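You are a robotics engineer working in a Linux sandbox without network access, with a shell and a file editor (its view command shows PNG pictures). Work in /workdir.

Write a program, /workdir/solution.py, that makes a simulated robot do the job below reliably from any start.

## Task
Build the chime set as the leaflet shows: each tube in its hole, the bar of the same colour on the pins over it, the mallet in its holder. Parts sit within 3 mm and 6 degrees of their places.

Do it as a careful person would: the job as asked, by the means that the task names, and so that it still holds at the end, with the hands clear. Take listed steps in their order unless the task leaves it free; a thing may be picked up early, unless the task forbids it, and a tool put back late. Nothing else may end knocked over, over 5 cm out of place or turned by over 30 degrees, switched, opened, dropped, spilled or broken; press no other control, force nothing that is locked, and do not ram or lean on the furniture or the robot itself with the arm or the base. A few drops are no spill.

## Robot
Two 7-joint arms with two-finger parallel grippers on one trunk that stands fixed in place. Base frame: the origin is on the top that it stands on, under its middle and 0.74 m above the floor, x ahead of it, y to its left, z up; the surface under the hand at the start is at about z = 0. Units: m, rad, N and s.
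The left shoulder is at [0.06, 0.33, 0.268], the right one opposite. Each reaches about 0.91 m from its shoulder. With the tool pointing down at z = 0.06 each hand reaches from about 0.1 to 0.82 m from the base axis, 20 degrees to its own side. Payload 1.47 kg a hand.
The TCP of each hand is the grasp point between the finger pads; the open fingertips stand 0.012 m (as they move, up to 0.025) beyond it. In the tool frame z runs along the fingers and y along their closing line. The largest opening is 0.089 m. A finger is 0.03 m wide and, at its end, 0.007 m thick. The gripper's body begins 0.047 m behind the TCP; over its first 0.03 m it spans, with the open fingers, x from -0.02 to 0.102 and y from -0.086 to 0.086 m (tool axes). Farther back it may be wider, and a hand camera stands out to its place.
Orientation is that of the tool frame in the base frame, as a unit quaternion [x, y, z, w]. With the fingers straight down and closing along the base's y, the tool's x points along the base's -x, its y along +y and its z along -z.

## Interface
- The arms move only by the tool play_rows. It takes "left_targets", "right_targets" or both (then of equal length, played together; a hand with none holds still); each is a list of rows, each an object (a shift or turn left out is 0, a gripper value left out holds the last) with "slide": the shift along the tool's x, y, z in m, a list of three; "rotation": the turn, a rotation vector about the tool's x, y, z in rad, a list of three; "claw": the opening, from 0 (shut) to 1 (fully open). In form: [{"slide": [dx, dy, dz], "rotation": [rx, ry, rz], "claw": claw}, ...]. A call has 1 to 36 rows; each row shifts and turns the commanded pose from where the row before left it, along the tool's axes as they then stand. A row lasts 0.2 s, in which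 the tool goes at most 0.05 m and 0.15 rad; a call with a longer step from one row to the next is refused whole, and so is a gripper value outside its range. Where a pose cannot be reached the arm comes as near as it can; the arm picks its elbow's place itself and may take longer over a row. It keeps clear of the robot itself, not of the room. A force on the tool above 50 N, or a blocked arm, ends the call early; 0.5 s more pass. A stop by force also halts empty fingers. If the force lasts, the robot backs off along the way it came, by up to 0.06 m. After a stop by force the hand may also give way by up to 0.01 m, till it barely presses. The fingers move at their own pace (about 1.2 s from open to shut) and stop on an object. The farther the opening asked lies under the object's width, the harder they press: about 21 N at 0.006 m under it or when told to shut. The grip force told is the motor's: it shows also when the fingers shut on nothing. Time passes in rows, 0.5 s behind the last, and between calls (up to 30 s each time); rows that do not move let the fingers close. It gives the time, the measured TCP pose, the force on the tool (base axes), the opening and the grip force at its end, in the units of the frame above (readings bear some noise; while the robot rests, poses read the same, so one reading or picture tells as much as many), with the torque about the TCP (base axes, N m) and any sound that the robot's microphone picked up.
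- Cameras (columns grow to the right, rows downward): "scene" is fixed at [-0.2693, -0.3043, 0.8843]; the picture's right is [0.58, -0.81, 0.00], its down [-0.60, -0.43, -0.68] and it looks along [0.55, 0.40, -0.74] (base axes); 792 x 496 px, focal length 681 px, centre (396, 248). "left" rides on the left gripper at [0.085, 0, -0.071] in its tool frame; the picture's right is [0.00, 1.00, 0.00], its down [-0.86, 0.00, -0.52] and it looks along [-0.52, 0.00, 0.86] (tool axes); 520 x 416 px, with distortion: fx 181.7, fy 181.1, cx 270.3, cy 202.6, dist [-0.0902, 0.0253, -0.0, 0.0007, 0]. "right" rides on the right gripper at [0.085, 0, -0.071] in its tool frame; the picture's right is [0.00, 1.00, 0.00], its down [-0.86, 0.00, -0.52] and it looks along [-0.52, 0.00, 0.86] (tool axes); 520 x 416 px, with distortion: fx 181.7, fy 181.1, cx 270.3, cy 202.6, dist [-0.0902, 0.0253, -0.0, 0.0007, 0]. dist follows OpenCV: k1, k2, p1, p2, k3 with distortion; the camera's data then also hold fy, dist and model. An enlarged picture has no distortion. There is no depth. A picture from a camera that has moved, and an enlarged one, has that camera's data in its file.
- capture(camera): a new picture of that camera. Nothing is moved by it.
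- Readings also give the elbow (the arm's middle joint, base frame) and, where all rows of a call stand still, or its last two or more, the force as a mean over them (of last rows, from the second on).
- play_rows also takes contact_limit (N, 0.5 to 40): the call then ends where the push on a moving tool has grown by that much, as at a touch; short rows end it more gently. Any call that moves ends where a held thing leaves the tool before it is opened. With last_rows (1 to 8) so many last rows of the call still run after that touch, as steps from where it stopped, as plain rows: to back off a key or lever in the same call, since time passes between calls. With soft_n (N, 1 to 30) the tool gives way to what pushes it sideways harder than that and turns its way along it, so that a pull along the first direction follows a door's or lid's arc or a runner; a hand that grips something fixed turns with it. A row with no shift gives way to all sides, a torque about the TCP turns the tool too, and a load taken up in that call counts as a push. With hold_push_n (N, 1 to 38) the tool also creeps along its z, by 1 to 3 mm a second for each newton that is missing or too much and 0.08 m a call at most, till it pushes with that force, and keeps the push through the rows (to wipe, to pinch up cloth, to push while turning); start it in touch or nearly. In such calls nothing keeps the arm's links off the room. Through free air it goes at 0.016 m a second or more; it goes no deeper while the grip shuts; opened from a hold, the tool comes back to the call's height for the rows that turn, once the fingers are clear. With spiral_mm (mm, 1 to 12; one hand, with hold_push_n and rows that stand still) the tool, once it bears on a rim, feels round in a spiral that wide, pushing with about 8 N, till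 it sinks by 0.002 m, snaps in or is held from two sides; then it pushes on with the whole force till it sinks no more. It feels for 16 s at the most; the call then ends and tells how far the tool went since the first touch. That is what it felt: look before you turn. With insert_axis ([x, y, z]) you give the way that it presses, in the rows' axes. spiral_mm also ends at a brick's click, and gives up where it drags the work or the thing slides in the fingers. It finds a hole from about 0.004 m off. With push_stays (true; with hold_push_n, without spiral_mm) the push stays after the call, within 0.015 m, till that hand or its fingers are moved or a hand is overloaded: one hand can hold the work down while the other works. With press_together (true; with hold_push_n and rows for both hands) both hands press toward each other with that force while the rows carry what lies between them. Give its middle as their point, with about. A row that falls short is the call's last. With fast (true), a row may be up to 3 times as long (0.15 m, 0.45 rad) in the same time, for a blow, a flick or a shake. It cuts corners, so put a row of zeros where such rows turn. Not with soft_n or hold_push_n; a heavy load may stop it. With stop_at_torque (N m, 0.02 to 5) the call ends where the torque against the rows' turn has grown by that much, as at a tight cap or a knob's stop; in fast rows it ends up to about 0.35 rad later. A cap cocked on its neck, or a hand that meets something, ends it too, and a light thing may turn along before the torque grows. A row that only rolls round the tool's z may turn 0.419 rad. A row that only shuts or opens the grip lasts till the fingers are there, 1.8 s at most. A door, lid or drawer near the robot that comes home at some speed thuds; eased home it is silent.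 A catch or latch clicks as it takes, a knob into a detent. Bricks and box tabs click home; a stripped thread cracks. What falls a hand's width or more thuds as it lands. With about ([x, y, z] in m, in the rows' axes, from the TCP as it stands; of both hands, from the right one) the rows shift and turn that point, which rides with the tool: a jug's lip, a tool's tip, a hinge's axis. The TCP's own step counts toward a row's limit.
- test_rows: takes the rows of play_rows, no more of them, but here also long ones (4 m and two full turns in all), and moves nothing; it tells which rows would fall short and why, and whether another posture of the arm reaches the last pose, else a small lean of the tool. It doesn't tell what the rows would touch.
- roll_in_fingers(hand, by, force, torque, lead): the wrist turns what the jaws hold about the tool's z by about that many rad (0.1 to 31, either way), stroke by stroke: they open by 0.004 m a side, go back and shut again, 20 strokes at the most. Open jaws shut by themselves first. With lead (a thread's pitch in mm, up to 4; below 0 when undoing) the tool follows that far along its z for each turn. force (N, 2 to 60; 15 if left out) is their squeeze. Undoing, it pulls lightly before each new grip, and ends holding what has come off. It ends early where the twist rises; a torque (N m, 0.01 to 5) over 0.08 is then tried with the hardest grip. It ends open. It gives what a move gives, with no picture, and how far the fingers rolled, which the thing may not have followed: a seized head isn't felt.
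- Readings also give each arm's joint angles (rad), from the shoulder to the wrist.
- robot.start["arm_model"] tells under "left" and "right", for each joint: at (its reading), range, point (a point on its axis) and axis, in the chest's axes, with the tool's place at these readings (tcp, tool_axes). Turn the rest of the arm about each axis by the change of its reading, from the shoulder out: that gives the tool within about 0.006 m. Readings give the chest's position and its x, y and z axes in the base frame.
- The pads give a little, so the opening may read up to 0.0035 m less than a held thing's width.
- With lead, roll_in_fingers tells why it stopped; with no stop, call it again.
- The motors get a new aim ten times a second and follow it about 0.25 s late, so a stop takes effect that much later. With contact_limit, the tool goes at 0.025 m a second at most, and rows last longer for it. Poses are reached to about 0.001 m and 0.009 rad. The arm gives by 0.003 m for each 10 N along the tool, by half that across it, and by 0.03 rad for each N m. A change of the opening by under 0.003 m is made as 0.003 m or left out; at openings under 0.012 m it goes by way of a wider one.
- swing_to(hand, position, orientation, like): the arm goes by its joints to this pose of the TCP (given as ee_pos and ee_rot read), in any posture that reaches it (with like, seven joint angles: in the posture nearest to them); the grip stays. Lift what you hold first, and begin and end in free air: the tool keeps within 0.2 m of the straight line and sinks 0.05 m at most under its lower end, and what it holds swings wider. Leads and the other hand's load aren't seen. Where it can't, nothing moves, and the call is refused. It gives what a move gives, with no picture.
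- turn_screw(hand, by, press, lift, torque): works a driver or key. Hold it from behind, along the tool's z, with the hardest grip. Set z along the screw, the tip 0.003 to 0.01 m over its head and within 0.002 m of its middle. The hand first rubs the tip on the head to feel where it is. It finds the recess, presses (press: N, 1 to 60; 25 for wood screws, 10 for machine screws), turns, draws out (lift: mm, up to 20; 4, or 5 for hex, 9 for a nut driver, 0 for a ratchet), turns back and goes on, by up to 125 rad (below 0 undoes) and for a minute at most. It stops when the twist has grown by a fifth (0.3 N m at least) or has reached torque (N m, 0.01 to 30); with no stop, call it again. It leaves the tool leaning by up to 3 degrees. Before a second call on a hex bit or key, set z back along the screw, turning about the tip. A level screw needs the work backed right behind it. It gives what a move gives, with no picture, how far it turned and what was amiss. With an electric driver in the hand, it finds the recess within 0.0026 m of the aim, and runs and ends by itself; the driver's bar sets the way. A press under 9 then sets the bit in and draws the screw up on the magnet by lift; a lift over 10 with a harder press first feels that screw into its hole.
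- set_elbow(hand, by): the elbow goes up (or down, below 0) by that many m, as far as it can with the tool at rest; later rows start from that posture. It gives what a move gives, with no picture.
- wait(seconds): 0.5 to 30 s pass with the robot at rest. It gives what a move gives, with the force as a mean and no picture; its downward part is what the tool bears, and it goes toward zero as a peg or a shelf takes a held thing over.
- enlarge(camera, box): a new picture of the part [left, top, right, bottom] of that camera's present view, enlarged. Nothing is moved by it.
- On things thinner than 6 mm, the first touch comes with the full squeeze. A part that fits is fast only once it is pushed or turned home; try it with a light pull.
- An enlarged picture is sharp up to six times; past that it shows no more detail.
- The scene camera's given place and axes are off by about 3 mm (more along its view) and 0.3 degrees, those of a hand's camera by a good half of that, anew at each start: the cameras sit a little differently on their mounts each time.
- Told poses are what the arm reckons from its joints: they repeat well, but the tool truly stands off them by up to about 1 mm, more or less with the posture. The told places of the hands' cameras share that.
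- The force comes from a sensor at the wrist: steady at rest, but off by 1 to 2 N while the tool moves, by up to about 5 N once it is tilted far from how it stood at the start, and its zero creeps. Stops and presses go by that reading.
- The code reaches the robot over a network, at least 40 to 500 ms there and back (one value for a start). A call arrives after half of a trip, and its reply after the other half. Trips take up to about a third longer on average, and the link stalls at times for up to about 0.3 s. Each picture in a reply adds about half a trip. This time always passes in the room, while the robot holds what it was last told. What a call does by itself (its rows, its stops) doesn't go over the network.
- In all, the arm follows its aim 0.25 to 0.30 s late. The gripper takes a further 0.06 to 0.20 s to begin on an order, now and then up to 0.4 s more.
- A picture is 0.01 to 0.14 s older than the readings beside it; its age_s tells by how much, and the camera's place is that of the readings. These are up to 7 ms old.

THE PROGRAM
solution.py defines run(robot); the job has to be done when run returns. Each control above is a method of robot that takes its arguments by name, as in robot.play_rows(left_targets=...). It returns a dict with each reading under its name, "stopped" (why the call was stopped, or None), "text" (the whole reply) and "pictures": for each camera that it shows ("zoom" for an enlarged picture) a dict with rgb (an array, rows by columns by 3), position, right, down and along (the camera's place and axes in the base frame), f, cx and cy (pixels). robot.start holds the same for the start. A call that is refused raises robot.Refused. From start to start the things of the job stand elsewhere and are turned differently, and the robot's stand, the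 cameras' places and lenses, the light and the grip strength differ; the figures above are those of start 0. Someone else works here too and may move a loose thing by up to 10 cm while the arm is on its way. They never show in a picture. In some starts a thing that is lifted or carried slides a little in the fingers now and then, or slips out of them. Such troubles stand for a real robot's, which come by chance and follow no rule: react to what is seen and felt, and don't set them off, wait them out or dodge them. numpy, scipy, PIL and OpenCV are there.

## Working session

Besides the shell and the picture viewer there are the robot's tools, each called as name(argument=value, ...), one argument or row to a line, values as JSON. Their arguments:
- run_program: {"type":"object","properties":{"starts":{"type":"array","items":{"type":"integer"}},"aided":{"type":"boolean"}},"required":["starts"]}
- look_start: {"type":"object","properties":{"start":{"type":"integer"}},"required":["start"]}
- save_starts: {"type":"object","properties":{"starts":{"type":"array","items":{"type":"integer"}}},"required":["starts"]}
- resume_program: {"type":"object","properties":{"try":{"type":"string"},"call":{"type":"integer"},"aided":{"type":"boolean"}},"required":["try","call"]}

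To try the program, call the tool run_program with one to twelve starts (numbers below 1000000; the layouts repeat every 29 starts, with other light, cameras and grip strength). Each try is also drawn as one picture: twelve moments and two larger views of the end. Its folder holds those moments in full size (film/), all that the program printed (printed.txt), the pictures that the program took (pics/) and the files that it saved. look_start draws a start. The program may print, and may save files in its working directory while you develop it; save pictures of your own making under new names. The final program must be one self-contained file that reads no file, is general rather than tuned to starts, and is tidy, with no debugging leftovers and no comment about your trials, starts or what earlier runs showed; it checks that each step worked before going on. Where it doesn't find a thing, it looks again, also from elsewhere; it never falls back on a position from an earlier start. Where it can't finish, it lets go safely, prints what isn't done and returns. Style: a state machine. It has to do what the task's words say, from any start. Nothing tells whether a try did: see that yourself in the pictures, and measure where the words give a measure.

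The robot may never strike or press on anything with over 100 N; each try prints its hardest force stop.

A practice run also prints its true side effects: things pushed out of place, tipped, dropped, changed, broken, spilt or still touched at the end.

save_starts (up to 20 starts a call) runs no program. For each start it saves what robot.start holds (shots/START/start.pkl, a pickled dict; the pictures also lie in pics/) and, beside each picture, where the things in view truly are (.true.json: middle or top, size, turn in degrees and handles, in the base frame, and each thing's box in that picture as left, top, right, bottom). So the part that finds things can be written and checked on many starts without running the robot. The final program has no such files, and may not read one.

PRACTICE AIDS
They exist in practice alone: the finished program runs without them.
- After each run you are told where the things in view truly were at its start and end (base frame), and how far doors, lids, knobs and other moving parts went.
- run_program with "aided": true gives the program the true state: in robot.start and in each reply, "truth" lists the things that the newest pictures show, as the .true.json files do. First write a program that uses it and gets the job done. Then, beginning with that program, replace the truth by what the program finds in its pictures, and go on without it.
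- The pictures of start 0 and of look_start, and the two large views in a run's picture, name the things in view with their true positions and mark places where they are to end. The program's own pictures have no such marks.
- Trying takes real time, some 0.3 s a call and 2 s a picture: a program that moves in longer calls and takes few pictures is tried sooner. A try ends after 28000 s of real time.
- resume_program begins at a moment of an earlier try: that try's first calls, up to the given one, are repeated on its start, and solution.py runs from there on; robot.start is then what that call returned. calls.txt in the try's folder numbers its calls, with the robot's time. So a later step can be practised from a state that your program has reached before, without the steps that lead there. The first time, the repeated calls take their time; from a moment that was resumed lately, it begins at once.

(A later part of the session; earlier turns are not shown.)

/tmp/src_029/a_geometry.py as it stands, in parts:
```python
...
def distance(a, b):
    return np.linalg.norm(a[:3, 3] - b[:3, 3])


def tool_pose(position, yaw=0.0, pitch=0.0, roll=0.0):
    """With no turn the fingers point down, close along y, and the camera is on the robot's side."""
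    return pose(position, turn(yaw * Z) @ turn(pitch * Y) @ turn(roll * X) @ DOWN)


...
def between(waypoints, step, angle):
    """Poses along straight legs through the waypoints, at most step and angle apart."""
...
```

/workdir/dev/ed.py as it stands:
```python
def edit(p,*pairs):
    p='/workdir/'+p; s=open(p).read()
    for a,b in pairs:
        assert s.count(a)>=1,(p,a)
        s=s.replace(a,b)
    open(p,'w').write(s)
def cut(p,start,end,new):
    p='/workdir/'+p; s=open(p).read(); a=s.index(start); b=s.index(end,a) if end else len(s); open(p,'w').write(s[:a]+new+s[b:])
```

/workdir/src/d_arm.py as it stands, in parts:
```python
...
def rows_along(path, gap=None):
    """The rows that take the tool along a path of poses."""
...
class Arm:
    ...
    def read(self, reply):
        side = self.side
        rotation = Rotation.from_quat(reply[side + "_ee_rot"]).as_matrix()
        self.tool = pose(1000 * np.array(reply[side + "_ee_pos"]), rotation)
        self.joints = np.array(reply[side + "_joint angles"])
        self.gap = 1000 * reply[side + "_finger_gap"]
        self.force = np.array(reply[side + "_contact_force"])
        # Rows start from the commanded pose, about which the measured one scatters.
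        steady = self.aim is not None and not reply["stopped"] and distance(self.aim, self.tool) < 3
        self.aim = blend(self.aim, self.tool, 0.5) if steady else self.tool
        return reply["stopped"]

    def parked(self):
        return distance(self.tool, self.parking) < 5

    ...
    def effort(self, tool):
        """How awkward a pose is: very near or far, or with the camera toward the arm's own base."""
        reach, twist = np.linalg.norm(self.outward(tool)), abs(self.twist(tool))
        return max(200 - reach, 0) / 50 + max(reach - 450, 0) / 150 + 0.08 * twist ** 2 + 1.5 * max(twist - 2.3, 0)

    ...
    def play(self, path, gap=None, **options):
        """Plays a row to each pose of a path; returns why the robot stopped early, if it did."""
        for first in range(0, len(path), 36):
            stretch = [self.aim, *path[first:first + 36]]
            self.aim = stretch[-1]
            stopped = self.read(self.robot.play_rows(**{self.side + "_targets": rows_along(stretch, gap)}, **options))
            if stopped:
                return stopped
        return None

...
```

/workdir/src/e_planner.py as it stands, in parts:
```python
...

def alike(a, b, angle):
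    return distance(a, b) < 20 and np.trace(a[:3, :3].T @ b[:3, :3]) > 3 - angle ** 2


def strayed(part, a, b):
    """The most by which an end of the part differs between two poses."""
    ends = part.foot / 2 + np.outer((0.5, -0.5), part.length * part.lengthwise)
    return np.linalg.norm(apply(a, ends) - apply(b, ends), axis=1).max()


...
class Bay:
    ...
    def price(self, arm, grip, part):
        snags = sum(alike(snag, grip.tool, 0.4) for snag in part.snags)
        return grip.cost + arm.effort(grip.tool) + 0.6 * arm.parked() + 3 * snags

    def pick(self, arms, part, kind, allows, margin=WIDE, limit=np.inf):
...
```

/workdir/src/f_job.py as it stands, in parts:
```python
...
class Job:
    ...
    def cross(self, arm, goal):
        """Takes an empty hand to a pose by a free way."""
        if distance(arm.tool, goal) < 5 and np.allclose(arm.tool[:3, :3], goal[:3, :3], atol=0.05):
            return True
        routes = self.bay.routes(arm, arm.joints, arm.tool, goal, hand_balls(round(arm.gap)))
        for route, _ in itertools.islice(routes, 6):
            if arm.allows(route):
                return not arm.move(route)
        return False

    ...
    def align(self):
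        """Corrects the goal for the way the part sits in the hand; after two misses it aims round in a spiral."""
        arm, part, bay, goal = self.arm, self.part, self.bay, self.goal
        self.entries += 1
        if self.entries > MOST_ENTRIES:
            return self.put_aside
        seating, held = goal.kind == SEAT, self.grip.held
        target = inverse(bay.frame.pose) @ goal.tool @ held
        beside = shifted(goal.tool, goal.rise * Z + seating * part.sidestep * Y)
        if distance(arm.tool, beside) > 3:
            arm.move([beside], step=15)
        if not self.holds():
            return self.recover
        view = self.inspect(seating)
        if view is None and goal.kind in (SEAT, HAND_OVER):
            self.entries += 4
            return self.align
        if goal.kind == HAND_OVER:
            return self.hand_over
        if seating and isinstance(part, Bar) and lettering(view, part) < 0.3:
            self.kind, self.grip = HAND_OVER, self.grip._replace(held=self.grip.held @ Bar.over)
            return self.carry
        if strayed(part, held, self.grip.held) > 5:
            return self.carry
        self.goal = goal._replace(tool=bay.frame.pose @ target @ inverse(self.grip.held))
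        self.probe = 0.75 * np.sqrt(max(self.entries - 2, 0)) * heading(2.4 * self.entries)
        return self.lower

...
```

View /workdir/runs/032_start209/film.png

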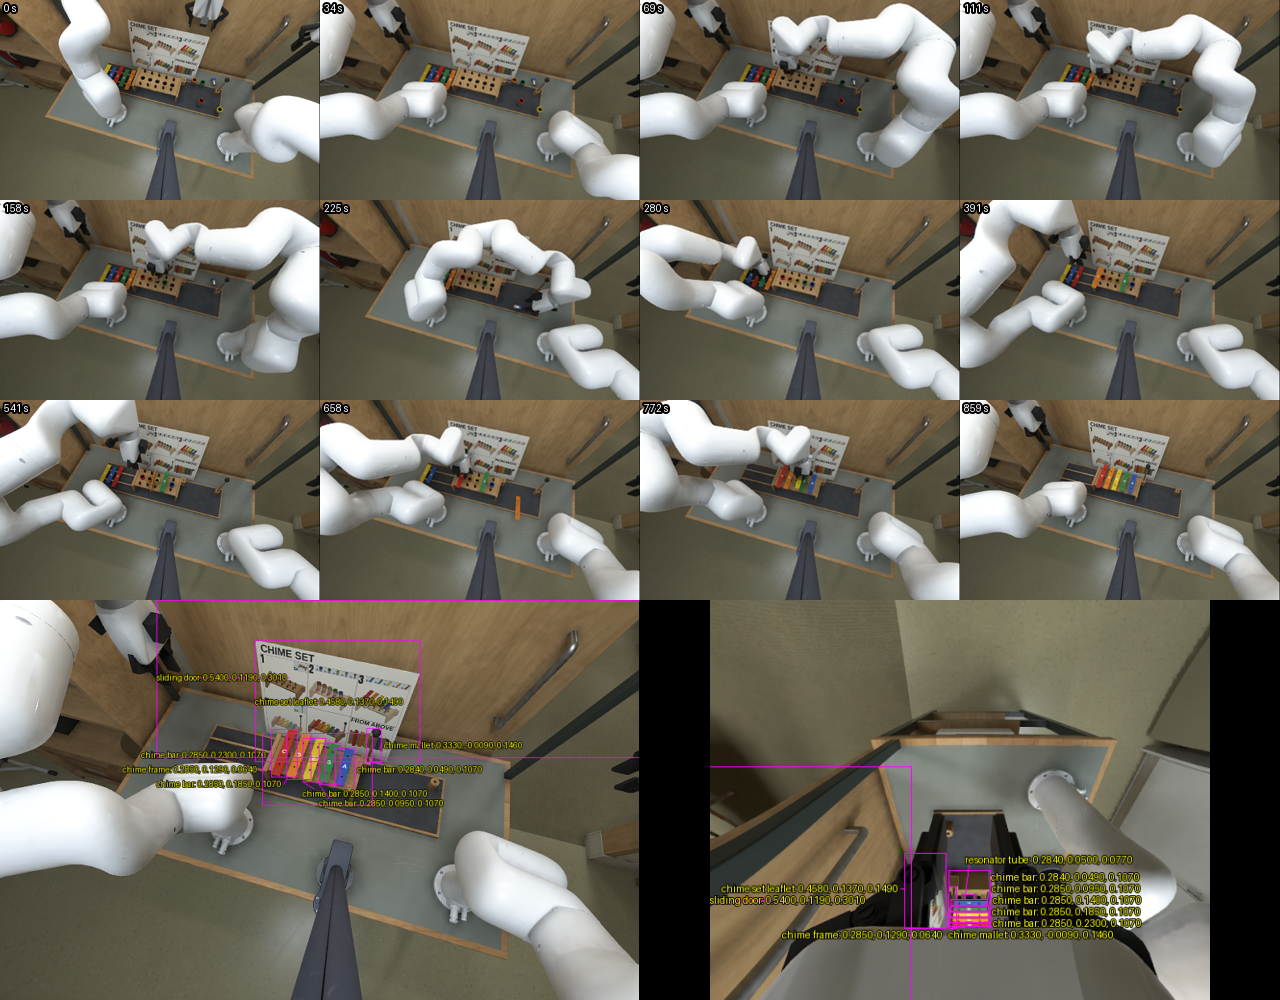

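```bash
cd /workdir && ls runs/032_start209 runs/032_start209/film; awk '/^\[ *(617|6[2-9][0-9]|7[0-9][0-9]|8[0-4][0-9]) /' runs/032_start209/log.txt | grep -v "fit v[0-9]* \(red\|yellow\|green\|blue\)" | cut -c1-230 | grep -n -v "NO TRAVEL" | sed -n 1,140p | grep -E "play left|[A-Z]{4}" | head -120
```

```text
runs/032_start209:
calls.txt
film
film.png
log.txt
pics
printed.txt
solution.py
views.pkl

runs/032_start209/film:
00_0s.png
01_34s.png
02_69s.png
03_111s.png
04_158s.png
05_225s.png
06_280s.png
07_391s.png
08_541s.png
09_658s.png
10_772s.png
11_859s.png
2:[ 617  403] APPROACH orange bar
3:[ 621  414]     play left n19  -> [218.4 258.3 167. ] [-179.7  -14.    -0.8] gap38.0 F[-0.9  0.2  0.1] q[ 0.8 -0.9 -0.4  2.9 -0.2  1.4  0.6] 
5:[ 623  414] GRASP orange bar
6:[ 624  416]     play left n2  -> [209.7 257.6 137.9] [-179.8  -13.8   -1. ] gap38.0 F[-0.8  0.5 -0.2] q[ 0.7 -0.9 -0.4  2.9 -0.2  1.3  0.6] 
7:[ 626  418]     play left n6 6 -> [203.9 258.8 110.9] [179.8 -14.1  -1.4] gap38.0 F[-0.6  0.4 -0.2] q[ 0.7 -0.9 -0.4  3.  -0.2  1.2  0.6] 
8:[ 627  419]     play left n1 6 -> [204.5 258.7 109.2] [-179.7  -14.    -1.3] gap38.0 F[-0.9  0.3 -0.1] q[ 0.7 -0.9 -0.4  3.  -0.2  1.2  0.6] 
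9:[ 629  421]     play left n1  -> [204.3 258.7 109.1] [-179.7  -14.    -1.4] gap26.2 F[-0.4  0.2 -0.1] q[ 0.7 -0.9 -0.4  3.  -0.2  1.2  0.6] 
10:[ 632  423]     play left n7  -> [210.3 257.9 173.6] [179.9 -13.9  -1.3] gap26.2 F[-0.7  0.4 -1. ] q[ 0.8 -1.  -0.4  2.9 -0.2  1.4  0.6] 
11:[ 632  423] CARRY orange bar
12:[ 634  425]     play left n8  -> [208.6 167.9 152.7] [175.8 -14.   14.3] gap26.2 F[-0.7  0.4 -0.5] q[ 0.9 -0.9 -0.4  2.9  0.   1.1  0.6] 
13:[ 634  425] ALIGN orange bar
16:[ 636  425] LOWER orange bar
18:[ 638  427]     play left n3  -> [209.6 188.7 145.7] [177.6 -13.9  14. ] gap26.2 F[-0.8 -0.1 -0.9] q[ 0.8 -0.9 -0.4  3.  -0.   1.1  0.6] 
19:[ 639  428]     play left n2 6 -> [209.9 188.3 140.6] [177.5 -13.9  14. ] gap26.2 F[-0.6 -0.2 -0.5] q[ 0.9 -0.9 -0.5  3.  -0.   1.1  0.6] 
20:[ 640  429]     play left n2 6 -> [210.1 188.2 137.6] [177.5 -13.9  14. ] gap26.2 F[-0.7  0.4 -0.6] q[ 0.9 -0.9 -0.5  3.  -0.   1.1  0.6] 
21:[ 645  432]     play left n12 7 -> [209.7 187.7 123. ] [177.3 -13.6  14. ] gap26.2 F[-1.5 -0.2  0.5] q[ 0.9 -0.9 -0.5  3.  -0.   1.   0.6] 
23:[ 649  434]     play left n4  -> [209.4 188.2 151.7] [177.  -13.8  14. ] gap26.2 F[-1.   0.4 -0.6] q[ 0.9 -0.9 -0.4  3.  -0.   1.1  0.6] 
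24:[ 649  434] ALIGN orange bar
25:[ 650  435]     play left n2  -> [210.1 165.6 151.8] [177.4 -13.6  14.3] gap26.2 F[-0.9  0.4 -0.2] q[ 0.9 -0.9 -0.4  2.9  0.   1.1  0.6] 
28:[ 652  435] LOWER orange bar
30:[ 653  436]     play left n3  -> [210.8 188.1 146. ] [177.  -14.5  14. ] gap26.2 F[-0.7  0.  -0.5] q[ 0.9 -0.9 -0.5  3.  -0.   1.1  0.6] 
31:[ 654  438]     play left n2 6 -> [211.4 188.  140.8] [177.  -14.3  14.1] gap26.2 F[-0.5  0.  -0.5] q[ 0.9 -0.9 -0.5  3.  -0.   1.1  0.6] 
32:[ 655  438]     play left n1 6 -> [211.2 188.3 138.6] [177.  -14.5  14. ] gap26.2 F[-0.8 -0.2 -0.6] q[ 0.9 -0.9 -0.5  3.  -0.   1.1  0.6] 
33:[ 659  441]     play left n12 7 -> [210.8 187.4 124.7] [176.8 -14.   14.8] gap25.8 F[-0.5 -3.7  2.4] q[ 0.9 -0.9 -0.5  3.  -0.   1.   0.5] 
36:[ 665  444]     play left n4  -> [210.4 187.9 151.3] [177.  -14.3  14.6] gap5.3 F[-1.   0.  -0.7] q[ 0.9 -0.9 -0.5  2.9 -0.   1.1  0.6] 
37:[ 665  444] ALIGN orange bar
38:[ 666  445]     play left n2  -> [211.2 166.4 151.7] [177.  -14.2  14.6] gap5.3 F[-0.6  0.4 -0.2] q[ 0.9 -0.9 -0.4  2.9  0.   1.1  0.6] 
39:[ 666  445] RECOVER orange bar
40:[ 668  446]     play left n1  -> [211.1 166.4 151.7] [177.  -14.2  14.6] gap30.0 F[-0.7  0.1  0.1] q[ 0.9 -0.9 -0.4  2.9  0.   1.1  0.6] 
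41:[ 668  446]   HUNT orange bar [211.2 166.4 151.7]
42:[ 672  450]     play left n17  -> [234.1 116.2 299.5] [90.  -0.2 -0.1] gap30.0 F[-1.2  0.6  0.5] q[ 1.5 -0.8 -0.4  2.4 -0.3  1.5 -0.4] 
43:[ 677  454]     play left n14  -> [274.7  55.7 299.4] [-179.7   -0.1   -0.3] gap30.0 F[-0.7  0.   0. ] q[ 1.1 -0.4 -0.2  2.3 -0.1  1.3  1. ] 
44:[ 681  457]     play left n8  -> [274.3 277.1 299.4] [-179.9   -0.1    0.2] gap30.0 F[-0.7  0.1 -0.7] q[ 0.9 -1.  -0.4  2.5 -0.3  1.6  0.7] 
45:[ 686  461]     play left n14  -> [234.7 216.7 300. ] [-90.    0.3   0.2] gap30.0 F[-0.9  0.2  0. ] q[ 0.5 -1.   0.1  2.6  0.1  1.6  2.1] 
48:[ 697  468]     play left n13  -> [274.4 275.4 300.9] [-179.9    0.3    0.1] gap30.0 F[-1.1  0.1 -0.2] q[ 0.9 -1.  -0.4  2.5 -0.3  1.6  0.7] 
49:[ 701  471]     play left n10  -> [274.4  55.6 300.5] [-179.9    0.3    0.2] gap30.0 F[-0.3 -0.1 -0.4] q[ 1.1 -0.5 -0.2  2.3 -0.1  1.3  1. ] 
50:[ 705  476]     play left n16  -> [234.1 115.9 300.2] [90.2 -0.2  0.1] gap30.0 F[-0.5  0.2 -0.2] q[ 1.5 -0.8 -0.4  2.4 -0.3  1.5 -0.4] 
53:[ 711  476]   VERIFY v73 n4 orange bar q0.88 1
54:[ 716  476]   HUNTED orange bar [ 1.5 25.1 98.1] z[-4.6 57.1 -0.2] yaw-175.4 [] []
55:[ 716  476] CHOOSE orange bar
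58:[ 717  476]   NO PLAN orange bar [285.9 165.8  98.1] z[-4.7 57.1 -0.2] yaw-175.3 1.1s
59:[ 718  476]   NO PLAN orange bar [285.9 165.8  98.1] z[-4.7 57.1 -0.2] yaw-175.3 1.0s
60:[ 722  476]   plan orange bar left RESCUE aside [-52.    0.4  -0. ] at[286.1 163.4 125. ] [-175    0    0] c2.0 4.1s
61:[ 722  476] APPROACH orange bar
62:[ 726  489]     play left n18  -> [286.7 163.4 185.1] [-175.5   -0.2    0.2] gap16.7 F[-1.   0.1  0. ] q[ 0.9 -0.7 -0.3  2.7 -0.2  1.1  0.9] 
64:[ 727  489] GRASP orange bar
65:[ 728  491]     play left n3  -> [284.8 163.6 154.4] [-175.1   -0.1    0.3] gap16.7 F[-0.9  0.  -0.1] q[ 0.9 -0.6 -0.3  2.8 -0.2  1.   0.9] 
66:[ 729  492]     play left n6 6 -> [284.5 163.1 126.7] [-175.1   -0.1    0.3] gap16.7 F[-0.8  0.   0.1] q[ 0.9 -0.5 -0.3  2.8 -0.2  0.8  0.9] 
67:[ 730  493]     play left n1 6 -> [284.6 163.1 124.8] [-175.1   -0.1    0.3] gap16.7 F[-1.   0.2  0. ] q[ 0.9 -0.5 -0.3  2.8 -0.2  0.8  0.9] 
68:[ 732  495]     play left n1  -> [284.5 163.1 124.7] [-175.1   -0.1    0.3] gap4.9 F[-1.   0.2  0.2] q[ 0.9 -0.5 -0.3  2.8 -0.2  0.8  0.9] 
69:[ 734  496]     play left n4  -> [284.5 163.5 163.4] [-175.     0.    -0.1] gap4.9 F[-1.2  0.3 -0.8] q[ 0.9 -0.6 -0.3  2.8 -0.2  1.   0.9] 
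70:[ 734  496] CARRY orange bar
71:[ 734  496] SET_DOWN orange bar
72:[ 741  502]     play left n82 4 -> [284.7 162.6 124.8] [-175.1    0.    -0.1] gap4.9 F[-1.3  0.2  0.6] q[ 0.9 -0.5 -0.3  2.8 -0.2  0.8  0.9] stopped in row 21 (left hand): the force on the tool changed by as much as was asked; the
73:[ 743  503]     play left n1  -> [284.7 162.6 124.7] [-175.1   -0.1   -0.1] gap12.9 F[-0.9 -0.1  0.1] q[ 0.9 -0.5 -0.3  2.8 -0.2  0.8  0.9] 
74:[ 744  505]     play left n5  -> [284.3 163.1 184.6] [-175.   -0.    0.] gap12.9 F[-1.2  0.1 -0.3] q[ 0.9 -0.7 -0.3  2.7 -0.2  1.1  0.9] 
75:[ 744  505] RECOVER orange bar
76:[ 745  506]     play left n1  -> [284.3 163.1 184.4] [-175.     0.    -0.1] gap30.0 F[-1.1  0.2 -0.1] q[ 0.9 -0.7 -0.3  2.7 -0.2  1.1  0.9] 
77:[ 745  506]   HUNT orange bar [284.3 163.1 184.6]
78:[ 749  510]     play left n16  -> [233.7 213.5 300. ] [-90.1   0.1   0.4] gap30.0 F[-1.1  0.1 -0.2] q[ 0.5 -1.   0.1  2.6  0.   1.5  2.1] 
79:[ 754  514]     play left n14  -> [275.  273.7 300.4] [179.8  -0.1   0.5] gap30.0 F[-0.9  0.2  0.1] q[ 0.9 -1.  -0.4  2.5 -0.3  1.6  0.7] 
80:[ 758  517]     play left n10  -> [274.2  53.  299.8] [180.   -0.1   0. ] gap30.0 F[-0.7  0.2 -0.3] q[ 1.2 -0.4 -0.2  2.3 -0.1  1.3  1. ] 
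81:[ 763  521]     play left n14  -> [234.5 113.4 299.5] [90.2  0.1  0.1] gap30.0 F[-0.9 -0.1 -0.2] q[ 1.5 -0.8 -0.4  2.4 -0.3  1.5 -0.3] 
84:[ 774  528]     play left n14  -> [273.9  57.2 300.5] [179.9  -0.1  -0.2] gap30.0 F[-1.1  0.2 -0.3] q[ 1.1 -0.5 -0.2  2.3 -0.1  1.3  1. ] 
85:[ 778  532]     play left n10  -> [273.9 278.  299.4] [-179.8    0.5    0.1] gap30.0 F[-1.1  0.  -0.3] q[ 0.9 -1.  -0.4  2.5 -0.3  1.6  0.7] 
86:[ 782  535]     play left n14  -> [233.9 216.8 299.8] [-89.6   0.1   0.1] gap30.0 F[-0.6 -0.1 -0.2] q[ 0.5 -1.   0.1  2.6  0.   1.6  2.1] 
90:[ 789  535]   VERIFY v82 n4 orange bar q0.93 0
91:[ 794  535]   HUNTED orange bar [ 1.2 27.  98.1] z[-4.7 57.1  0.2] yaw-175.3 [] []
92:[ 794  535] CHOOSE orange bar
95:[ 795  535]   NO PLAN orange bar [285.6 167.6  98.1] z[-4.8 57.1  0.2] yaw-175.2 1.2s
96:[ 796  535]   NO PLAN orange bar [285.6 167.6  98.1] z[-4.8 57.1  0.2] yaw-175.2 1.2s
97:[ 805  535]   plan orange bar left RESCUE aside [-52.    0.4  -0. ] at[265.8 163.4 125. ] [-175    0    0] c3.0 8.2s
98:[ 805  535] APPROACH orange bar
99:[ 808  552]     play left n18  -> [266.3 162.8 184.4] [-175.6   -0.3   -0.4] gap16.7 F[-1.5  0.1 -0.2] q[ 0.9 -0.7 -0.2  2.8 -0.2  1.1  0.9] 
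101:[ 809  552] GRASP orange bar
102:[ 810  554]     play left n3  -> [261.4 162.2 155.3] [-175.1    0.2   -0.4] gap16.7 F[-0.9  0.2 -0.1] q[ 0.9 -0.7 -0.2  2.8 -0.2  1.   0.9] 
103:[ 813  556]     play left n6 6 -> [261.3 162.6 128.3] [-175.1    0.2   -0.4] gap16.7 F[-1.8  0.7  2.5] q[ 0.9 -0.6 -0.2  2.9 -0.2  0.9  0.9] 
104:[ 816  557]     play left n1 6 -> [261.7 161.6 127.8] [-175.2   -0.1    0.3] gap16.7 F[-3.4  0.4  6.3] q[ 0.9 -0.6 -0.3  2.9 -0.2  0.9  0.9] 
105:[ 820  558]     play left n1  -> [261.4 161.8 124.6] [-175.2    0.1   -0.1] gap4.9 F[-1.1  0.3  0.1] q[ 0.9 -0.6 -0.3  2.9 -0.2  0.9  0.9] 
106:[ 822  559]     play left n4  -> [261.1 163.2 163.2] [-175.2    0.1   -0.1] gap4.9 F[-1.2 -0.2 -0.7] q[ 0.9 -0.7 -0.2  2.8 -0.2  1.   0.9] 
107:[ 822  559] CARRY orange bar
108:[ 828  564]     play left n16  -> [ 195.6 -144.5   59.8] [-175.4   -0.2  -45. ] gap4.9 F[-0.7  0.1 -1.2] q[ 1.3  1.   0.1  1.1 -0.2  1.9  1.5] 
109:[ 828  564] SET_DOWN orange bar
110:[ 832  566]     play left n30 4 -> [ 196.  -145.4   45.9] [-175.3    0.1  -45.1] gap5.3 F[-0.7  0.   0. ] q[ 1.3  1.   0.1  1.1 -0.2  1.8  1.5] stopped in row 10 (left hand): the force on the tool changed by as much as was asked; 
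111:[ 835  568]     play left n1  -> [ 195.9 -145.4   45.9] [-175.4    0.   -45.1] gap12.9 F[-0.9 -0.2 -0.6] q[ 1.3  1.   0.1  1.1 -0.2  1.8  1.5] 
112:[ 837  569]     play left n5  -> [ 199.  -181.5   82.8] [-175.3    0.2  -44.8] gap12.9 F[-0.7  0.3 -0.4] q[ 1.3  1.3  0.1  0.4 -0.2  2.2  1.4] 
113:[ 837  569] RECOVER orange bar
114:[ 838  570]     play left n1  -> [ 199.  -180.7   82.6] [-175.5   -0.3  -45. ] gap30.0 F[-1.  -0.2 -0.2] q[ 1.3  1.3  0.1  0.4 -0.2  2.2  1.4] 
115:[ 838  570]   HUNT orange bar [ 199.  -181.5   82.8]
116:[ 839  570]     NOT ALLOWED left [ 199.  -180.7  132.6] [-176    0  -45] left hand would fall short: row 1 (row 1: the arm is stretched; short by 0.025 m and 0.0 rad; no clear posture reaches the last pose from here; it does with 
117:[ 840  570]     NOT ALLOWED left [ 199.  -180.7  132.6] [-176    0  -45] left hand would fall short: row 1, 2 (row 1: the arm is stretched; short by 0.05 m and 0.0 rad; no clear posture reaches the last pose from here; it does wit
```

```bash
cd /workdir && python3 - <<'E'
import sys; sys.path.insert(0,'dev')
from ed import *
edit('src/e_planner.py',('''def alike(a, b, angle):
    return distance(a, b) < 20 and np.trace(a[:3, :3].T @ b[:3, :3]) > 3 - angle ** 2


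''',''))
edit('src/a_geometry.py',('''def tool_pose(position''','''def alike(a, b, angle, length=20):
    return distance(a, b) < length and np.trace(a[:3, :3].T @ b[:3, :3]) > 3 - angle ** 2


def tool_pose(position'''))
edit('src/d_arm.py',('not reply["stopped"] and distance(self.aim, self.tool) < 3','not reply["stopped"] and alike(self.aim, self.tool, 0.05, 3)'),
('''        """Plays a row to each pose of a path; returns why the robot stopped early, if it did."""
        for first in range(0, len(path), 36):
            stretch = [self.aim, *path[first:first + 36]]
            self.aim = stretch[-1]
            stopped = self.read(self.robot.play_rows(**{self.side + "_targets": rows_along(stretch, gap)}, **options))
            if stopped:
                return stopped
''','''        """Plays a row to each pose of a path; returns why the tool did not get to the end, if it did not."""
        while path:
            path = between([self.aim, path[0]], 48, 0.148)[1:-1] + path
            stretch, path = [self.aim, *path[:36]], path[36:]
            self.aim = stretch[-1]
            stopped = self.read(self.robot.play_rows(**{self.side + "_targets": rows_along(stretch, gap)}, **options))
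            if stopped or not alike(stretch[-1], self.tool, 0.1):
                return stopped or "out of reach"
'''))
edit('src/f_job.py',('''        if strayed(part, held, self.grip.held) > 5:
''','''        if strayed(part, held, self.grip.held) > 5 or not alike(held, self.grip.held, 0.15):
'''),('''        if distance(arm.tool, goal) < 5 and np.allclose(arm.tool[:3, :3], goal[:3, :3], atol=0.05):
''','''        if alike(arm.tool, goal, 0.05, 5):
'''))
E
awk 'length>120' src/*.py; ./mk.sh; for s in 203 204 205 206 207 208 210 211 212 213; do echo == $s; dev/sq.sh runs/032_start$s | grep -v "no easy plan" | cut -c1-220; done
```

```text
1938 solution.py
== 203
 find_frame survey choose
[ 276 163] plan blue tube right lay down at[ 433.1 -122.4 32.7] [-11 -5 0] w30/42 c0.2 m12 OKxx
[ 334 196] plan blue tube right stand up at[217.7 -97.6 44.2] [-96 32 -9] w30/42 c1.7 m12 approach grasp carry align carry align lower! release choose
[ 637 400] plan mallet right seat at[ 340.3 -169.3 186.2] [-150 0 0] w24/36 c0.0 m12 approach grasp carry align lower nestle release choose check finish
== 204
 find_frame survey choose
[ 200 126] plan red tube right seat at[ 171.4 -119.5 97.9] [-120 0 0] w30/42 c0.0 m12 approach grasp carry <the held thing left the tool> recover {VERIFY v32 n4 red tube q0.88 1}
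[ 302 182] HUNTED red tube [ -5.4 -299. 27.3] z[ 47.7 -31.6 2.7] yaw51.8 [] [] choose
[ 409 253] plan red tube right stand up at[ 231.7 -149.6 48.5] [134 -25 25] w30/42 c4.7 m12 approach choosexxxx
[ 453 279] plan red tube right lay down at[ 226. -156.8 43.8] [-33 -2 0] w30/42 c0.1 m12 OKxxxx
[ 538 324] plan red tube left stand up at[ 167.4 -109.6 40.4] [ 90 -27 0] w25/37 c3.8 m12 OK
[ 875 572] plan mallet right seat at[ 291.1 -219.2 186.2] [-165 0 0] w24/36 c0.0 m12 approach grasp carry align lower nestle release choose check finish
== 205
 find_frame survey choose
[ 351 154] plan yellow tube right seat at[ 122.4 -231.1 68.9] [180 -15 0] w30/42 c0.5 m12 approach grasp carry put_aside carry set_down! recover {VERIFY v35 n4 yellow tube q0.92 1}
[ 477 232] HUNTED yellow tube [ -70.8 -300.4 70.3] z[ 0.1 -0.1 57.3] yaw0.0 [] [] choose
[ 535 276] plan blue tube left lay down at[102.4 -32.3 32.3] [ 6 12 8] w25/37 c1.9 m12 OK
[ 582 310] plan blue tube left stand up at[ 168.1 -147.7 44.5] [ 91 -25 0] w30/42 c0.9 m12 OK
[ 879 513] plan mallet right seat at[ 289.8 -221.1 186.2] [-150 0 0] w24/36 c0.0 m12 approach grasp carry align lower nestle release choose
[ 925 545] plan mallet right seat at[282.5 -8.5 231.2] [-90 -1 2] w24/36 c0.2 m12 approach grasp carry align lower nestle release choose check finish
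== 206
 find_frame survey choose
[ 226 138] plan red tube right seat at[ 128.3 -134. 86. ] [-105 0 1] w30/42 c0.1 m12 approach choose
[ 554 349] plan mallet right seat at[ 288.7 -221.4 186.2] [-150 0 0] w24/36 c0.0 m12 approach grasp carry align lower nestle release choose
[ 607 381] plan mallet right seat at[280.2 -8.9 230.8] [-90 -1 0] w24/36 c0.0 m12 approach grasp carry align lower nestle release choose
[ 655 413] plan mallet right seat at[287.4 -10.1 230.8] [-105 -1 0] w24/36 c0.0 m12 approach grasp carry align lower nestle release choose check finish
== 207
 find_frame survey choose
[ 248 138] plan green tube left stand up at[136.8 123.8 32. ] [158 33 -9] w30/42 c1.7 m12 OK
[ 329 196] plan blue tube left stand up at[129.4 -61.9 32.3] [ 7 -25 8] w30/42 c2.5 m12 OK
[ 575 377] plan mallet right seat at[ 341. -170.3 186.2] [-150 0 0] w24/36 c0.0 m12 approach grasp carry align lower nestle release choose check finish
== 208
 find_frame survey choose
[ 290 191] plan green bar left seat at[284.6 362.7 44.6] [180 0 0] w26/38 c1.7 m12 approach grasp carry <the held thing left the tool> recover {VERIFY v41 n4 green bar q0.85 129}
[ 369 238] HUNTED green bar [ -0.2 226.2 27.4] z[-0. -0. 57.3] yaw8.2 [] [] choose
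[ 565 387] plan mallet right seat at[ 339.4 -218.9 186.2] [-165 0 0] w24/36 c0.0 m12 approach grasp carry align lower nestle release choose
[ 604 417] plan mallet right seat at[339.5 -8.4 231.1] [-120 -1 0] w24/36 c0.0 m12 approach grasp carry align lower nestle release choose
[ 644 447] plan mallet right seat at[339.4 -6.6 231.1] [-105 -1 0] w24/36 c0.1 m12 approach grasp carry align lower nestle release choose check finish
== 210
 find_frame survey choose
[ 250 146] plan blue tube left lay down at[159.2 107.7 32.6] [15 -3 0] w25/37 c1.1 m12 OK
[ 302 177] plan green tube left stand up at[131.1 68.1 38.6] [-11 -25 -8] w30/42 c3.5 m12 OK
[ 352 216] plan green tube right seat at[ 249.8 -233.5 71. ] [-150 0 0] w30/42 c0.0 m12 approach grasp <the held thing left the tool> recover {VERIFY v41 n4 green tube q0.93 5}
[ 429 261] HUNTED green tube [ -43.6 -373.6 60.3] z[-0.2 -0.2 57.3] yaw-0.1 [] [] choose
[ 430 261] plan green tube right seat at[ 241.4 -237. 71.2] [-150 0 0] w30/42 c0.0 m12 approach grasp recover {VERIFY v50 n4 green tube q0.93 7}
[ 502 315] HUNTED green tube [ 38.6 -319.9 60.1] z[-0. -0.5 57.3] yaw-0.1 [] [] choose
[ 572 360] plan blue tube left stand up at[ 212.6 -147.8 44.6] [ 89 -26 0] w30/42 c0.9 m12 OK
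[ 835 564] plan mallet right seat at[ 339.1 -221.1 186.2] [-165 0 0] w24/36 c0.0 m12 approach grasp carry align lower nestle release choose check recover {VERIFY v96 n4 mallet q0.95 1}
[ 931 628] HUNTED mallet [ 54.2 -148.6 222.7] z[ 1.6 0.3 57.3] yaw-2.1 [] [] choose
[ 931 628] plan mallet right seat at[338.9 -11.9 232. ] [-165 -2 0] w24/36 c0.1 m12 approach grasp carry align lower nestle release choose check finish
== 211
 find_frame survey choose
[ 223 138] plan green tube right seat at[ 400.9 -121.3 59. ] [-150 0 0] w30/42 c0.0 m12 approach grasp recover {VERIFY v35 n4 green tube q0.95 3}
[ 345 212] HUNTED green tube [ 165.8 -347.8 48.1] z[ 0.2 0.1 57.3] yaw0.3 [] [] choose
[ 346 212] plan green tube right seat at[ 449.4 -160.2 59.1] [-45 0 0] w30/42 c0.0 m12 approach grasp carry put_aside carry set_down! recover {VERIFY v44 n4 green tube q0.93 6}
[ 437 273] HUNTED green tube [ -0.5 -264.1 60.3] z[ 0.2 0.1 57.3] yaw0.3 [] [] choose
[ 472 306] plan yellow tube right seat at[ 265. -237.9 68.9] [-165 0 0] w30/42 c0.0 m12 approach grasp carry align lower! align lower release choose
[ 724 495] plan mallet right seat at[ 339. -169.7 186.2] [-150 0 0] w24/36 c0.0 m12 approach grasp carry align lower nestle release choose check finish
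== 212
 find_frame survey choose
[ 377 173] plan green tube left stand up at[119.1 161.4 37.1] [-35 -23 25] w30/42 c4.7 m12 OK
[ 596 351] plan blue bar left seat at[284.7 452.8 44.6] [180 0 0] w26/38 c1.7 m12 approach grasp <the held thing left the tool> recover {VERIFY v56 n4 blue bar q0.89 122}
[ 656 392] HUNTED blue bar [ -1.5 314.9 27. ] z[-0. -0.1 57.3] yaw-2.9 [] [] choose
[ 657 392] plan blue bar left seat at[283.4 453.7 44.7] [177 0 0] w26/38 c1.8 m12 approach grasp carry <the held thing left the tool> recover {VERIFY v65 n4 blue bar q0.89 122}
[ 718 442] HUNTED blue bar [ -1.4 317.3 27.4] z[-0. -0.1 57.3] yaw-2.8 [] [] choose
[ 718 442] plan blue bar left seat at[283.5 456.1 45.1] [177 0 0] w26/38 c1.9 m12 approach grasp! recover {VERIFY v74 n4 blue bar q0.89 122}
[ 776 487] HUNTED blue bar [ -1.4 317.3 27.1] z[ 0. -0.1 57.3] yaw-2.8 [] [] choose
[ 777 487] plan blue bar left seat at[283.6 456.1 44.7] [-3 0 0] w26/38 c1.9 m12 approach grasp! recover {VERIFY v83 n4 blue bar q0.89 122}
[ 836 538] HUNTED blue bar [ -1.5 317.1 27.1] z[ 0. -0.1 57.3] yaw-2.9 [] [] choose
[ 837 538] plan blue bar left seat at[303.4 454.9 47.9] [177 0 0] w26/38 c4.6 m12 approach grasp carry align carry align lower release choose
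[ 917 605] plan mallet right seat at[ 339.7 -220.1 186.2] [-165 0 0] w24/36 c0.0 m12 approach grasp carry align lower nestle release choose
[ 963 636] plan mallet right seat at[341.4 -8.8 230.7] [-105 -1 0] w24/36 c0.0 m12 approach grasp carry align lower! align lower nestle release choose check finish
== 213
 find_frame survey choose
[ 548 384] plan mallet right seat at[ 340.2 -219. 186.2] [-165 0 0] w24/36 c0.0 m12 approach grasp carry align lower nestle release choose
[ 594 418] plan mallet right seat at[339.4 -11.5 230.9] [-120 0 0] w24/36 c0.0 m12 approach grasp carry align lower nestle release choose check finish
```

```bash
cd /workdir && awk '{t=substr($0,2,4)+0} t>=596 && t<=862' runs/032_start212/log.txt | grep -v "play left n[0-9]*  -> \[[^]]* \(29[0-9]\|30[0-9]\)\.[0-9 ]*\]" | grep -E "play left|[A-Z]{4}|fit v[0-9]+ blue bar q0.[89]" | cut -c1-250
```

```text
[ 596  351] APPROACH blue bar
[ 599  354]     play left n12  -> [284.2 452.9 105. ] [180.    0.1  -0.3] gap37.9 F[0.2 0.2 0. ] q[-0.1 -0.6 -0.4  2.9 -0.3  0.8 -0.2] 
[ 601  354]     fit v51 blue bar q0.96 n84 [284.7 452.   26.9] z[-0.2 -0.1 57.3] yaw-0.0 d[ 0.  -0.8 -0.1]
[ 601  354] GRASP blue bar
[ 601  356]     play left n3  -> [284.2 452.6  74. ] [179.9   0.3  -0. ] gap37.9 F[0.2 0.6 0.5] q[-0.1 -0.5 -0.5  3.  -0.4  0.7 -0.3] 
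[ 603  358]     play left n6 6 -> [284.6 451.6  47.9] [179.9   0.3   0.1] gap37.9 F[0.  0.  0.3] q[-0.1 -0.4 -0.5  3.  -0.4  0.5 -0.3] 
[ 604  359]     play left n1 6 -> [284.9 451.7  44.8] [179.9  -0.   -0.3] gap37.9 F[ 0.1  0.2 -0.1] q[-0.1 -0.4 -0.5  3.  -0.4  0.5 -0.2] 
[ 606  360]     play left n1  -> [285.  451.8  44.9] [179.9  -0.   -0.3] gap25.9 F[0.3 0.4 0.2] q[-0.1 -0.4 -0.5  3.  -0.4  0.5 -0.2] 
[ 609  362]     play left n4  -> [284.2 452.2  82.5] [179.9   0.5  -0. ] gap0.0 F[0.3 0.3 0.2] q[-0.1 -0.5 -0.5  3.  -0.4  0.7 -0.3] stopped in row 4 (left hand): the held thing left the tool; the commanded pose is now the measured one
[ 609  362] RECOVER blue bar
[ 610  363]     play left n1  -> [284.3 452.3  82.5] [180.    0.3   0. ] gap30.0 F[ 0.3  0.  -0.3] q[-0.1 -0.5 -0.5  3.  -0.4  0.7 -0.3] 
[ 610  363]   HUNT blue bar [284.2 452.2  82.5]
[ 632  378]     fit v52 blue bar q0.99 n336 [283.6 453.8  27.5] z[-0.   1.3 57.3] yaw177.1 
[ 648  392]     fit v56 blue bar q0.89 n336 [283.5 453.7  27.1] z[-0.1 -0.5 57.3] yaw177.2 d[-0.1 -0.1 -0.4]
[ 651  392]     fit v56 blue bar q0.89 n336 [283.5 453.7  27.1] z[-0.1 -0.5 57.3] yaw177.2 
[ 651  392]     fit v56 blue bar q0.89 n336 [283.5 453.7  27. ] z[-0.  -0.1 57.3] yaw-2.8 d[-0.2  0.1  0. ]
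[ 651  392]   VERIFY v56 n4 blue bar q0.89 122
[ 656  392]   HUNTED blue bar [ -1.5 314.9  27. ] z[-0.  -0.1 57.3] yaw-2.9 [] []
[ 656  392] CHOOSE blue bar
[ 657  392] APPROACH blue bar
[ 661  401]     play left n21  -> [283.6 453.5 104.8] [177.1   0.1   0.1] gap37.9 F[0.1 0.2 0.3] q[-0.1 -0.6 -0.4  2.9 -0.3  0.8 -0.3] 
[ 662  401]     fit v60 blue bar q0.92 n84 [283.7 453.7  27.1] z[ 0.  -0.1 57.3] yaw-2.9 d[ 0.3 -0.   0. ]
[ 662  401] GRASP blue bar
[ 663  403]     play left n3  -> [283.9 453.7  74.8] [177.    0.1   0.1] gap37.9 F[0.3 0.3 0.1] q[-0.1 -0.5 -0.5  3.  -0.4  0.7 -0.3] 
[ 665  404]     play left n6 6 -> [284.3 453.9  48.4] [177.   -0.2  -0.3] gap37.9 F[0.1 0.1 0.3] q[-0.1 -0.4 -0.5  3.  -0.4  0.5 -0.3] 
[ 666  405]     play left n1 6 -> [283.9 453.9  45. ] [177.   -0.2  -0.3] gap37.9 F[0.1 0.2 0. ] q[-0.1 -0.4 -0.5  3.  -0.4  0.5 -0.3] 
[ 668  407]     play left n1  -> [283.8 453.9  45.1] [177.    0.2   0.1] gap25.9 F[ 0.2  0.2 -0.1] q[-0.1 -0.4 -0.5  3.  -0.4  0.5 -0.3] 
[ 670  408]     play left n4  -> [283.3 453.6  82.8] [177.4   0.1  -0.2] gap22.3 F[0.3 0.1 0.2] q[-0.1 -0.5 -0.5  3.  -0.4  0.7 -0.3] 
[ 670  408] CARRY blue bar
[ 671  409]     play left n17  -> [283.5 454.   86.8] [177.4   0.1  -0.2] gap0.0 F[0.1 0.2 0.1] q[-0.1 -0.6 -0.5  3.  -0.4  0.7 -0.3] stopped in row 1 (left hand): the held thing left the tool; the commanded pose is now the measured one
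[ 671  409] RECOVER blue bar
[ 672  410]     play left n1  -> [283.5 453.9  86.8] [177.4   0.1  -0.1] gap30.0 F[0.3 0.1 0. ] q[-0.1 -0.6 -0.5  3.  -0.4  0.7 -0.3] 
[ 672  410]   HUNT blue bar [283.5 454.   86.8]
[ 694  426]     fit v61 blue bar q0.99 n336 [283.3 455.8  27.6] z[-0.1 -3.4 57.2] yaw177.2 
[ 711  442]     fit v65 blue bar q0.89 n336 [283.6 456.2  27.9] z[-0.2 -0.7 57.3] yaw177.3 d[0.4 0.4 0.3]
[ 714  442]     fit v65 blue bar q0.89 n336 [283.6 456.2  27.9] z[-0.2 -0.7 57.3] yaw177.3 
[ 714  442]     fit v65 blue bar q0.89 n336 [283.5 456.1  27.4] z[-0.  -0.1 57.3] yaw-2.7 d[0.2 0.5 0.4]
[ 714  442]   VERIFY v65 n4 blue bar q0.89 122
[ 718  442]   HUNTED blue bar [ -1.4 317.3  27.4] z[-0.  -0.1 57.3] yaw-2.8 [] []
[ 718  442] CHOOSE blue bar
[ 718  442] APPROACH blue bar
[ 723  450]     play left n20  -> [283.8 456.5 106.1] [177.1  -0.2  -0.2] gap37.9 F[0.8 0.4 0.6] q[-0.1 -0.6 -0.4  2.9 -0.3  0.8 -0.3] 
[ 724  450]     fit v69 blue bar q0.96 n84 [283.7 455.8  27.3] z[-0.2 -0.1 57.3] yaw-2.8 d[ 0.2 -0.3 -0.1]
[ 724  450] GRASP blue bar
[ 725  452]     play left n3  -> [283.1 455.6  75.2] [177.1   0.5  -0.2] gap37.9 F[0.3 0.2 0.3] q[-0.1 -0.5 -0.5  3.  -0.4  0.7 -0.3] 
[ 728  454]     play left n6 6 -> [283.9 455.9  50.5] [177.1   0.4  -0.4] gap37.9 F[ 0.2 -0.1  0.7] q[-0.1 -0.4 -0.5  3.  -0.4  0.5 -0.3] stopped in row 6 (left hand): the force on the tool changed by as much as was asked; the commanded pose now lies
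[ 729  455]     play left n1  -> [283.9 456.   50.6] [177.1   0.5  -0.2] gap37.9 F[0.  0.  0.5] q[-0.1 -0.4 -0.5  3.  -0.4  0.5 -0.3] 
[ 731  456]     play left n5  -> [283.4 455.8 105.3] [177.6   0.3  -0. ] gap37.9 F[-0.2  0.3  0. ] q[-0.1 -0.6 -0.4  2.9 -0.3  0.8 -0.3] 
[ 731  456] RECOVER blue bar
[ 731  456]   HUNT blue bar [283.4 455.8 105.3]
[ 752  472]     fit v70 blue bar q0.99 n336 [283.4 456.   27.3] z[-0.1 -1.4 57.3] yaw177.2 
[ 770  487]     fit v74 blue bar q0.89 n336 [283.6 456.1  27.1] z[-0.  -0.6 57.3] yaw177.3 d[ 0.2  0.1 -0.2]
[ 772  487]     fit v74 blue bar q0.89 n336 [283.6 456.1  27.1] z[-0.  -0.6 57.3] yaw177.3 
[ 772  487]     fit v74 blue bar q0.89 n336 [283.6 456.1  27.1] z[ 0.  -0.1 57.3] yaw-2.7 d[0.2 0.3 0.1]
[ 772  487]   VERIFY v74 n4 blue bar q0.89 122
[ 776  487]   HUNTED blue bar [ -1.4 317.3  27.1] z[ 0.  -0.1 57.3] yaw-2.8 [] []
[ 776  487] CHOOSE blue bar
[ 777  487] APPROACH blue bar
[ 785  500]     play left n44  -> [283.5 455.3 105.2] [-2.7  0.3  0.1] gap37.9 F[ 0.2  0.3 -0.4] q[-1.1 -0.7  0.6  2.9  0.5  0.9  2.2] 
[ 786  500]     fit v78 blue bar q0.92 n84 [284.3 455.7  27.1] z[ 0.1 -0.1 57.3] yaw-2.8 d[ 0.8 -0.4  0. ]
[ 786  500] GRASP blue bar
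[ 788  502]     play left n3  -> [284.3 455.6  74.5] [-2.7  0.2  0.1] gap37.9 F[0.2 0.7 0.4] q[-1.1 -0.5  0.7  2.9  0.5  0.7  2.2] 
[ 790  504]     play left n6 6 -> [285.2 455.8  49.2] [-2.9  0.2  0.3] gap37.9 F[-0.6  0.   4.7] q[-1.1 -0.4  0.8  3.   0.5  0.6  2.2] 
[ 792  505]     play left n1 6 -> [284.2 456.1  49.4] [-2.6 -0.1  0.3] gap37.9 F[-0.6 -0.2  2.6] q[-1.1 -0.4  0.7  3.   0.6  0.6  2.2] stopped in row 1 (left hand): the force on the tool changed by as much as was asked; the commanded pose now lies on
[ 793  506]     play left n1  -> [284.2 456.1  49.4] [-2.6 -0.1  0.2] gap37.9 F[-0.7 -0.1  2.9] q[-1.1 -0.4  0.7  3.   0.6  0.6  2.2] 
[ 794  507]     play left n5  -> [285.1 454.8 104.1] [-3.3  0.1 -0.1] gap37.9 F[0.1 0.3 0.1] q[-1.1 -0.7  0.6  2.9  0.5  0.9  2.2] 
[ 794  507] RECOVER blue bar
[ 794  507]   HUNT blue bar [285.1 454.8 104.1]
[ 814  522]     fit v79 blue bar q0.99 n336 [283.5 456.   27.4] z[-0.2 -3.1 57.2] yaw177.3 
[ 830  538]     fit v83 blue bar q0.89 n336 [283.4 455.9  27.3] z[-0.  -0.6 57.3] yaw177.2 d[-0.1 -0.1 -0.1]
[ 832  538]     fit v83 blue bar q0.89 n336 [283.4 455.9  27.3] z[-0.  -0.5 57.3] yaw177.2 
[ 832  538]     fit v83 blue bar q0.89 n336 [283.4 455.9  27.1] z[ 0.  -0.1 57.3] yaw-2.8 d[-0.1 -0.2  0.1]
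[ 832  538]   VERIFY v83 n4 blue bar q0.89 122
[ 836  538]   HUNTED blue bar [ -1.5 317.1  27.1] z[ 0.  -0.1 57.3] yaw-2.9 [] []
[ 836  538] CHOOSE blue bar
[ 837  538] APPROACH blue bar
[ 841  546]     play left n20  -> [302.6 453.5 108.2] [177.3  -0.3  -0.2] gap37.9 F[0.3 0.2 0.3] q[-0.2 -0.5 -0.3  2.9 -0.2  0.8 -0.4] 
[ 842  546]     fit v87 blue bar q0.96 n84 [283.9 455.7  27.1] z[-0.1 -0.1 57.3] yaw-2.8 d[ 0.5 -0.2 -0. ]
[ 842  546] GRASP blue bar
[ 844  548]     play left n3  -> [303.7 454.4  77.4] [177.3   0.2   0.1] gap37.9 F[ 0.3  0.3 -0.1] q[-0.2 -0.4 -0.3  2.9 -0.2  0.6 -0.4] 
[ 845  550]     play left n6 6 -> [303.2 454.4  50.8] [177.4   0.2   0.1] gap37.9 F[0.4 0.5 0.1] q[-0.2 -0.3 -0.3  2.9 -0.2  0.5 -0.4] 
[ 846  551]     play left n1 6 -> [304.4 454.4  48. ] [177.4  -0.2  -0.3] gap37.9 F[0.4 0.5 0. ] q[-0.2 -0.3 -0.3  2.9 -0.2  0.5 -0.4] 
[ 849  553]     play left n1  -> [303.8 455.1  48. ] [177.3  -0.1  -0.3] gap25.9 F[0.1 0.3 0.1] q[-0.2 -0.3 -0.3  2.9 -0.2  0.5 -0.4] 
[ 852  555]     play left n4  -> [303.6 454.9  85.9] [177.4   0.2   0.1] gap25.9 F[ 0.3  0.2 -0.8] q[-0.2 -0.4 -0.3  2.9 -0.2  0.7 -0.4] 
[ 852  555] CARRY blue bar
[ 857  559]     play left n17  -> [303.9  26.8 156.8] [179.7   0.1  -0.2] gap25.9 F[ 0.1  0.4 -0.6] q[ 0.2 -0.2  0.6  2.4  0.2  0.9  0.8] 
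[ 857  559] ALIGN blue bar
[ 858  559]     fit v88 blue bar q0.92 n74 [282.4  28.3 133. ] z[-3.2 -0.1 57.2] yaw-0.2 d[-1.5  1.3 -3. ]
[ 859  559] CARRY blue bar
[ 861  561]     play left n5  -> [307.3  26.  159.6] [-180.    -3.2   -0.2] gap25.9 F[ 0.6  0.3 -0.6] q[ 0.2 -0.2  0.6  2.4  0.2  0.9  0.7] 
[ 861  561] ALIGN blue bar
[ 862  561]     fit v89 blue bar q0.94 n75 [284.8  26.9 137.3] z[-0.2 -0.  57.3] yaw0.2 d[ 0.4 -0.5  0.3]
[ 862  561] LOWER blue bar
```

resume_program(
  try="032_start214",
  call=1,
)

```text
start 214: the program crashed; ended at 2 s after 0 calls; force stops 0; side effects: none; picture: runs/033_start214/film.png
truly, at the start (base frame, m): resonator tube middle [0.186, -0.212, 0.05], turned 110.0 degrees; chime bar middle [0.285, 0.307, 0.025], turned -90.0 degrees; resonator tube middle [0.335, -0.17, 0.045], turned -90.0 degrees; chime bar middle [0.285, 0.219, 0.025], turned -90.0 degrees; resonator tube middle [0.167, -0.289, 0.029], turned 40.0 degrees; chime bar middle [0.285, 0.395, 0.025], turned -90.0 degrees; resonator tube middle [0.438, -0.333, 0.014], turned 68.0 degrees; chime bar middle [0.285, 0.263, 0.025], turned -90.0 degrees; resonator tube middle [0.302, -0.219, 0.033], turned -95.0 degrees; chime bar middle [0.285, 0.351, 0.025], turned -90.0 degrees; chime mallet middle [0.34, -0.32, 0.101], turned -90.0 degrees; sliding door middle [0.54, 0.019, 0.301], slid to 0.97 (shut 0.0, open 0.97); chime set leaflet middle [0.456, 0.03, 0.149], turned -90.0 degrees; chime frame middle [0.285, 0.027, 0.064], turned -90.0 degrees; chime work board middle [0.285, 0.03, 0.026], turned -90.0 degrees
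truly, at the end (base frame, m): resonator tube middle [0.186, -0.212, 0.05], turned 110.0 degrees; chime bar middle [0.285, 0.307, 0.025], turned -90.0 degrees; resonator tube middle [0.335, -0.17, 0.045], turned -90.0 degrees; chime bar middle [0.285, 0.219, 0.025], turned -90.0 degrees; resonator tube middle [0.167, -0.289, 0.029], turned 40.0 degrees; chime bar middle [0.285, 0.395, 0.025], turned -90.0 degrees; resonator tube middle [0.438, -0.333, 0.014], turned 68.0 degrees; chime bar middle [0.285, 0.263, 0.025], turned -90.0 degrees; resonator tube middle [0.302, -0.219, 0.033], turned -95.0 degrees; chime bar middle [0.285, 0.351, 0.025], turned -90.0 degrees; chime mallet middle [0.34, -0.32, 0.101], turned -90.0 degrees; sliding door middle [0.54, 0.019, 0.301], slid to 0.97 (shut 0.0, open 0.97); chime frame middle [0.285, 0.027, 0.064], turned -90.0 degrees; chime set leaflet middle [0.456, 0.03, 0.149], turned -90.0 degrees; chime work board middle [0.285, 0.03, 0.026], turned -90.0 degrees
truly, parts that move: sliding door slides from 0 (shut) to 970 (open) mm: 970 at the start, 970 to 970 on the way, 970 at the end
Traceback (most recent call last):
  File "solution.py", line 1833, in run
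    Job(robot).run()
    ~~~^^^^^^^
  File "solution.py", line 1426, in __init__
    self.arms = {side: Arm(robot, side) for side in ("left", "right")}
                       ~~~^^^^^^^^^^^^^
  File "solution.py", line 720, in __init__
    self.lens = robot.start["pictures"][side]
                ~~~~~~~~~~~~~~~~~~~~~~~^^^^^^
KeyError: 'left'
```

```bash
cd /workdir && python3 - <<'E'
import sys; sys.path.insert(0,'dev')
from ed import *
edit('src/e_planner.py',('''        snags = sum(alike(snag, grip.tool, 0.4) for snag in part.snags)
        return grip.cost + arm.effort(grip.tool) + 0.6 * arm.parked() + 3 * snags
''','''        """What a grip costs with this arm; after a snag, grips like it and wide openings cost more."""
        snags = sum(3 * alike(snag, grip.tool, 0.4) + 0.2 * (grip.opening - grip.width) for snag in part.snags)
        return grip.cost + arm.effort(grip.tool) + 0.6 * arm.parked() + snags
'''))
E
awk 'length>120' src/*.py; ./mk.sh
```

```text
1939 solution.py
```

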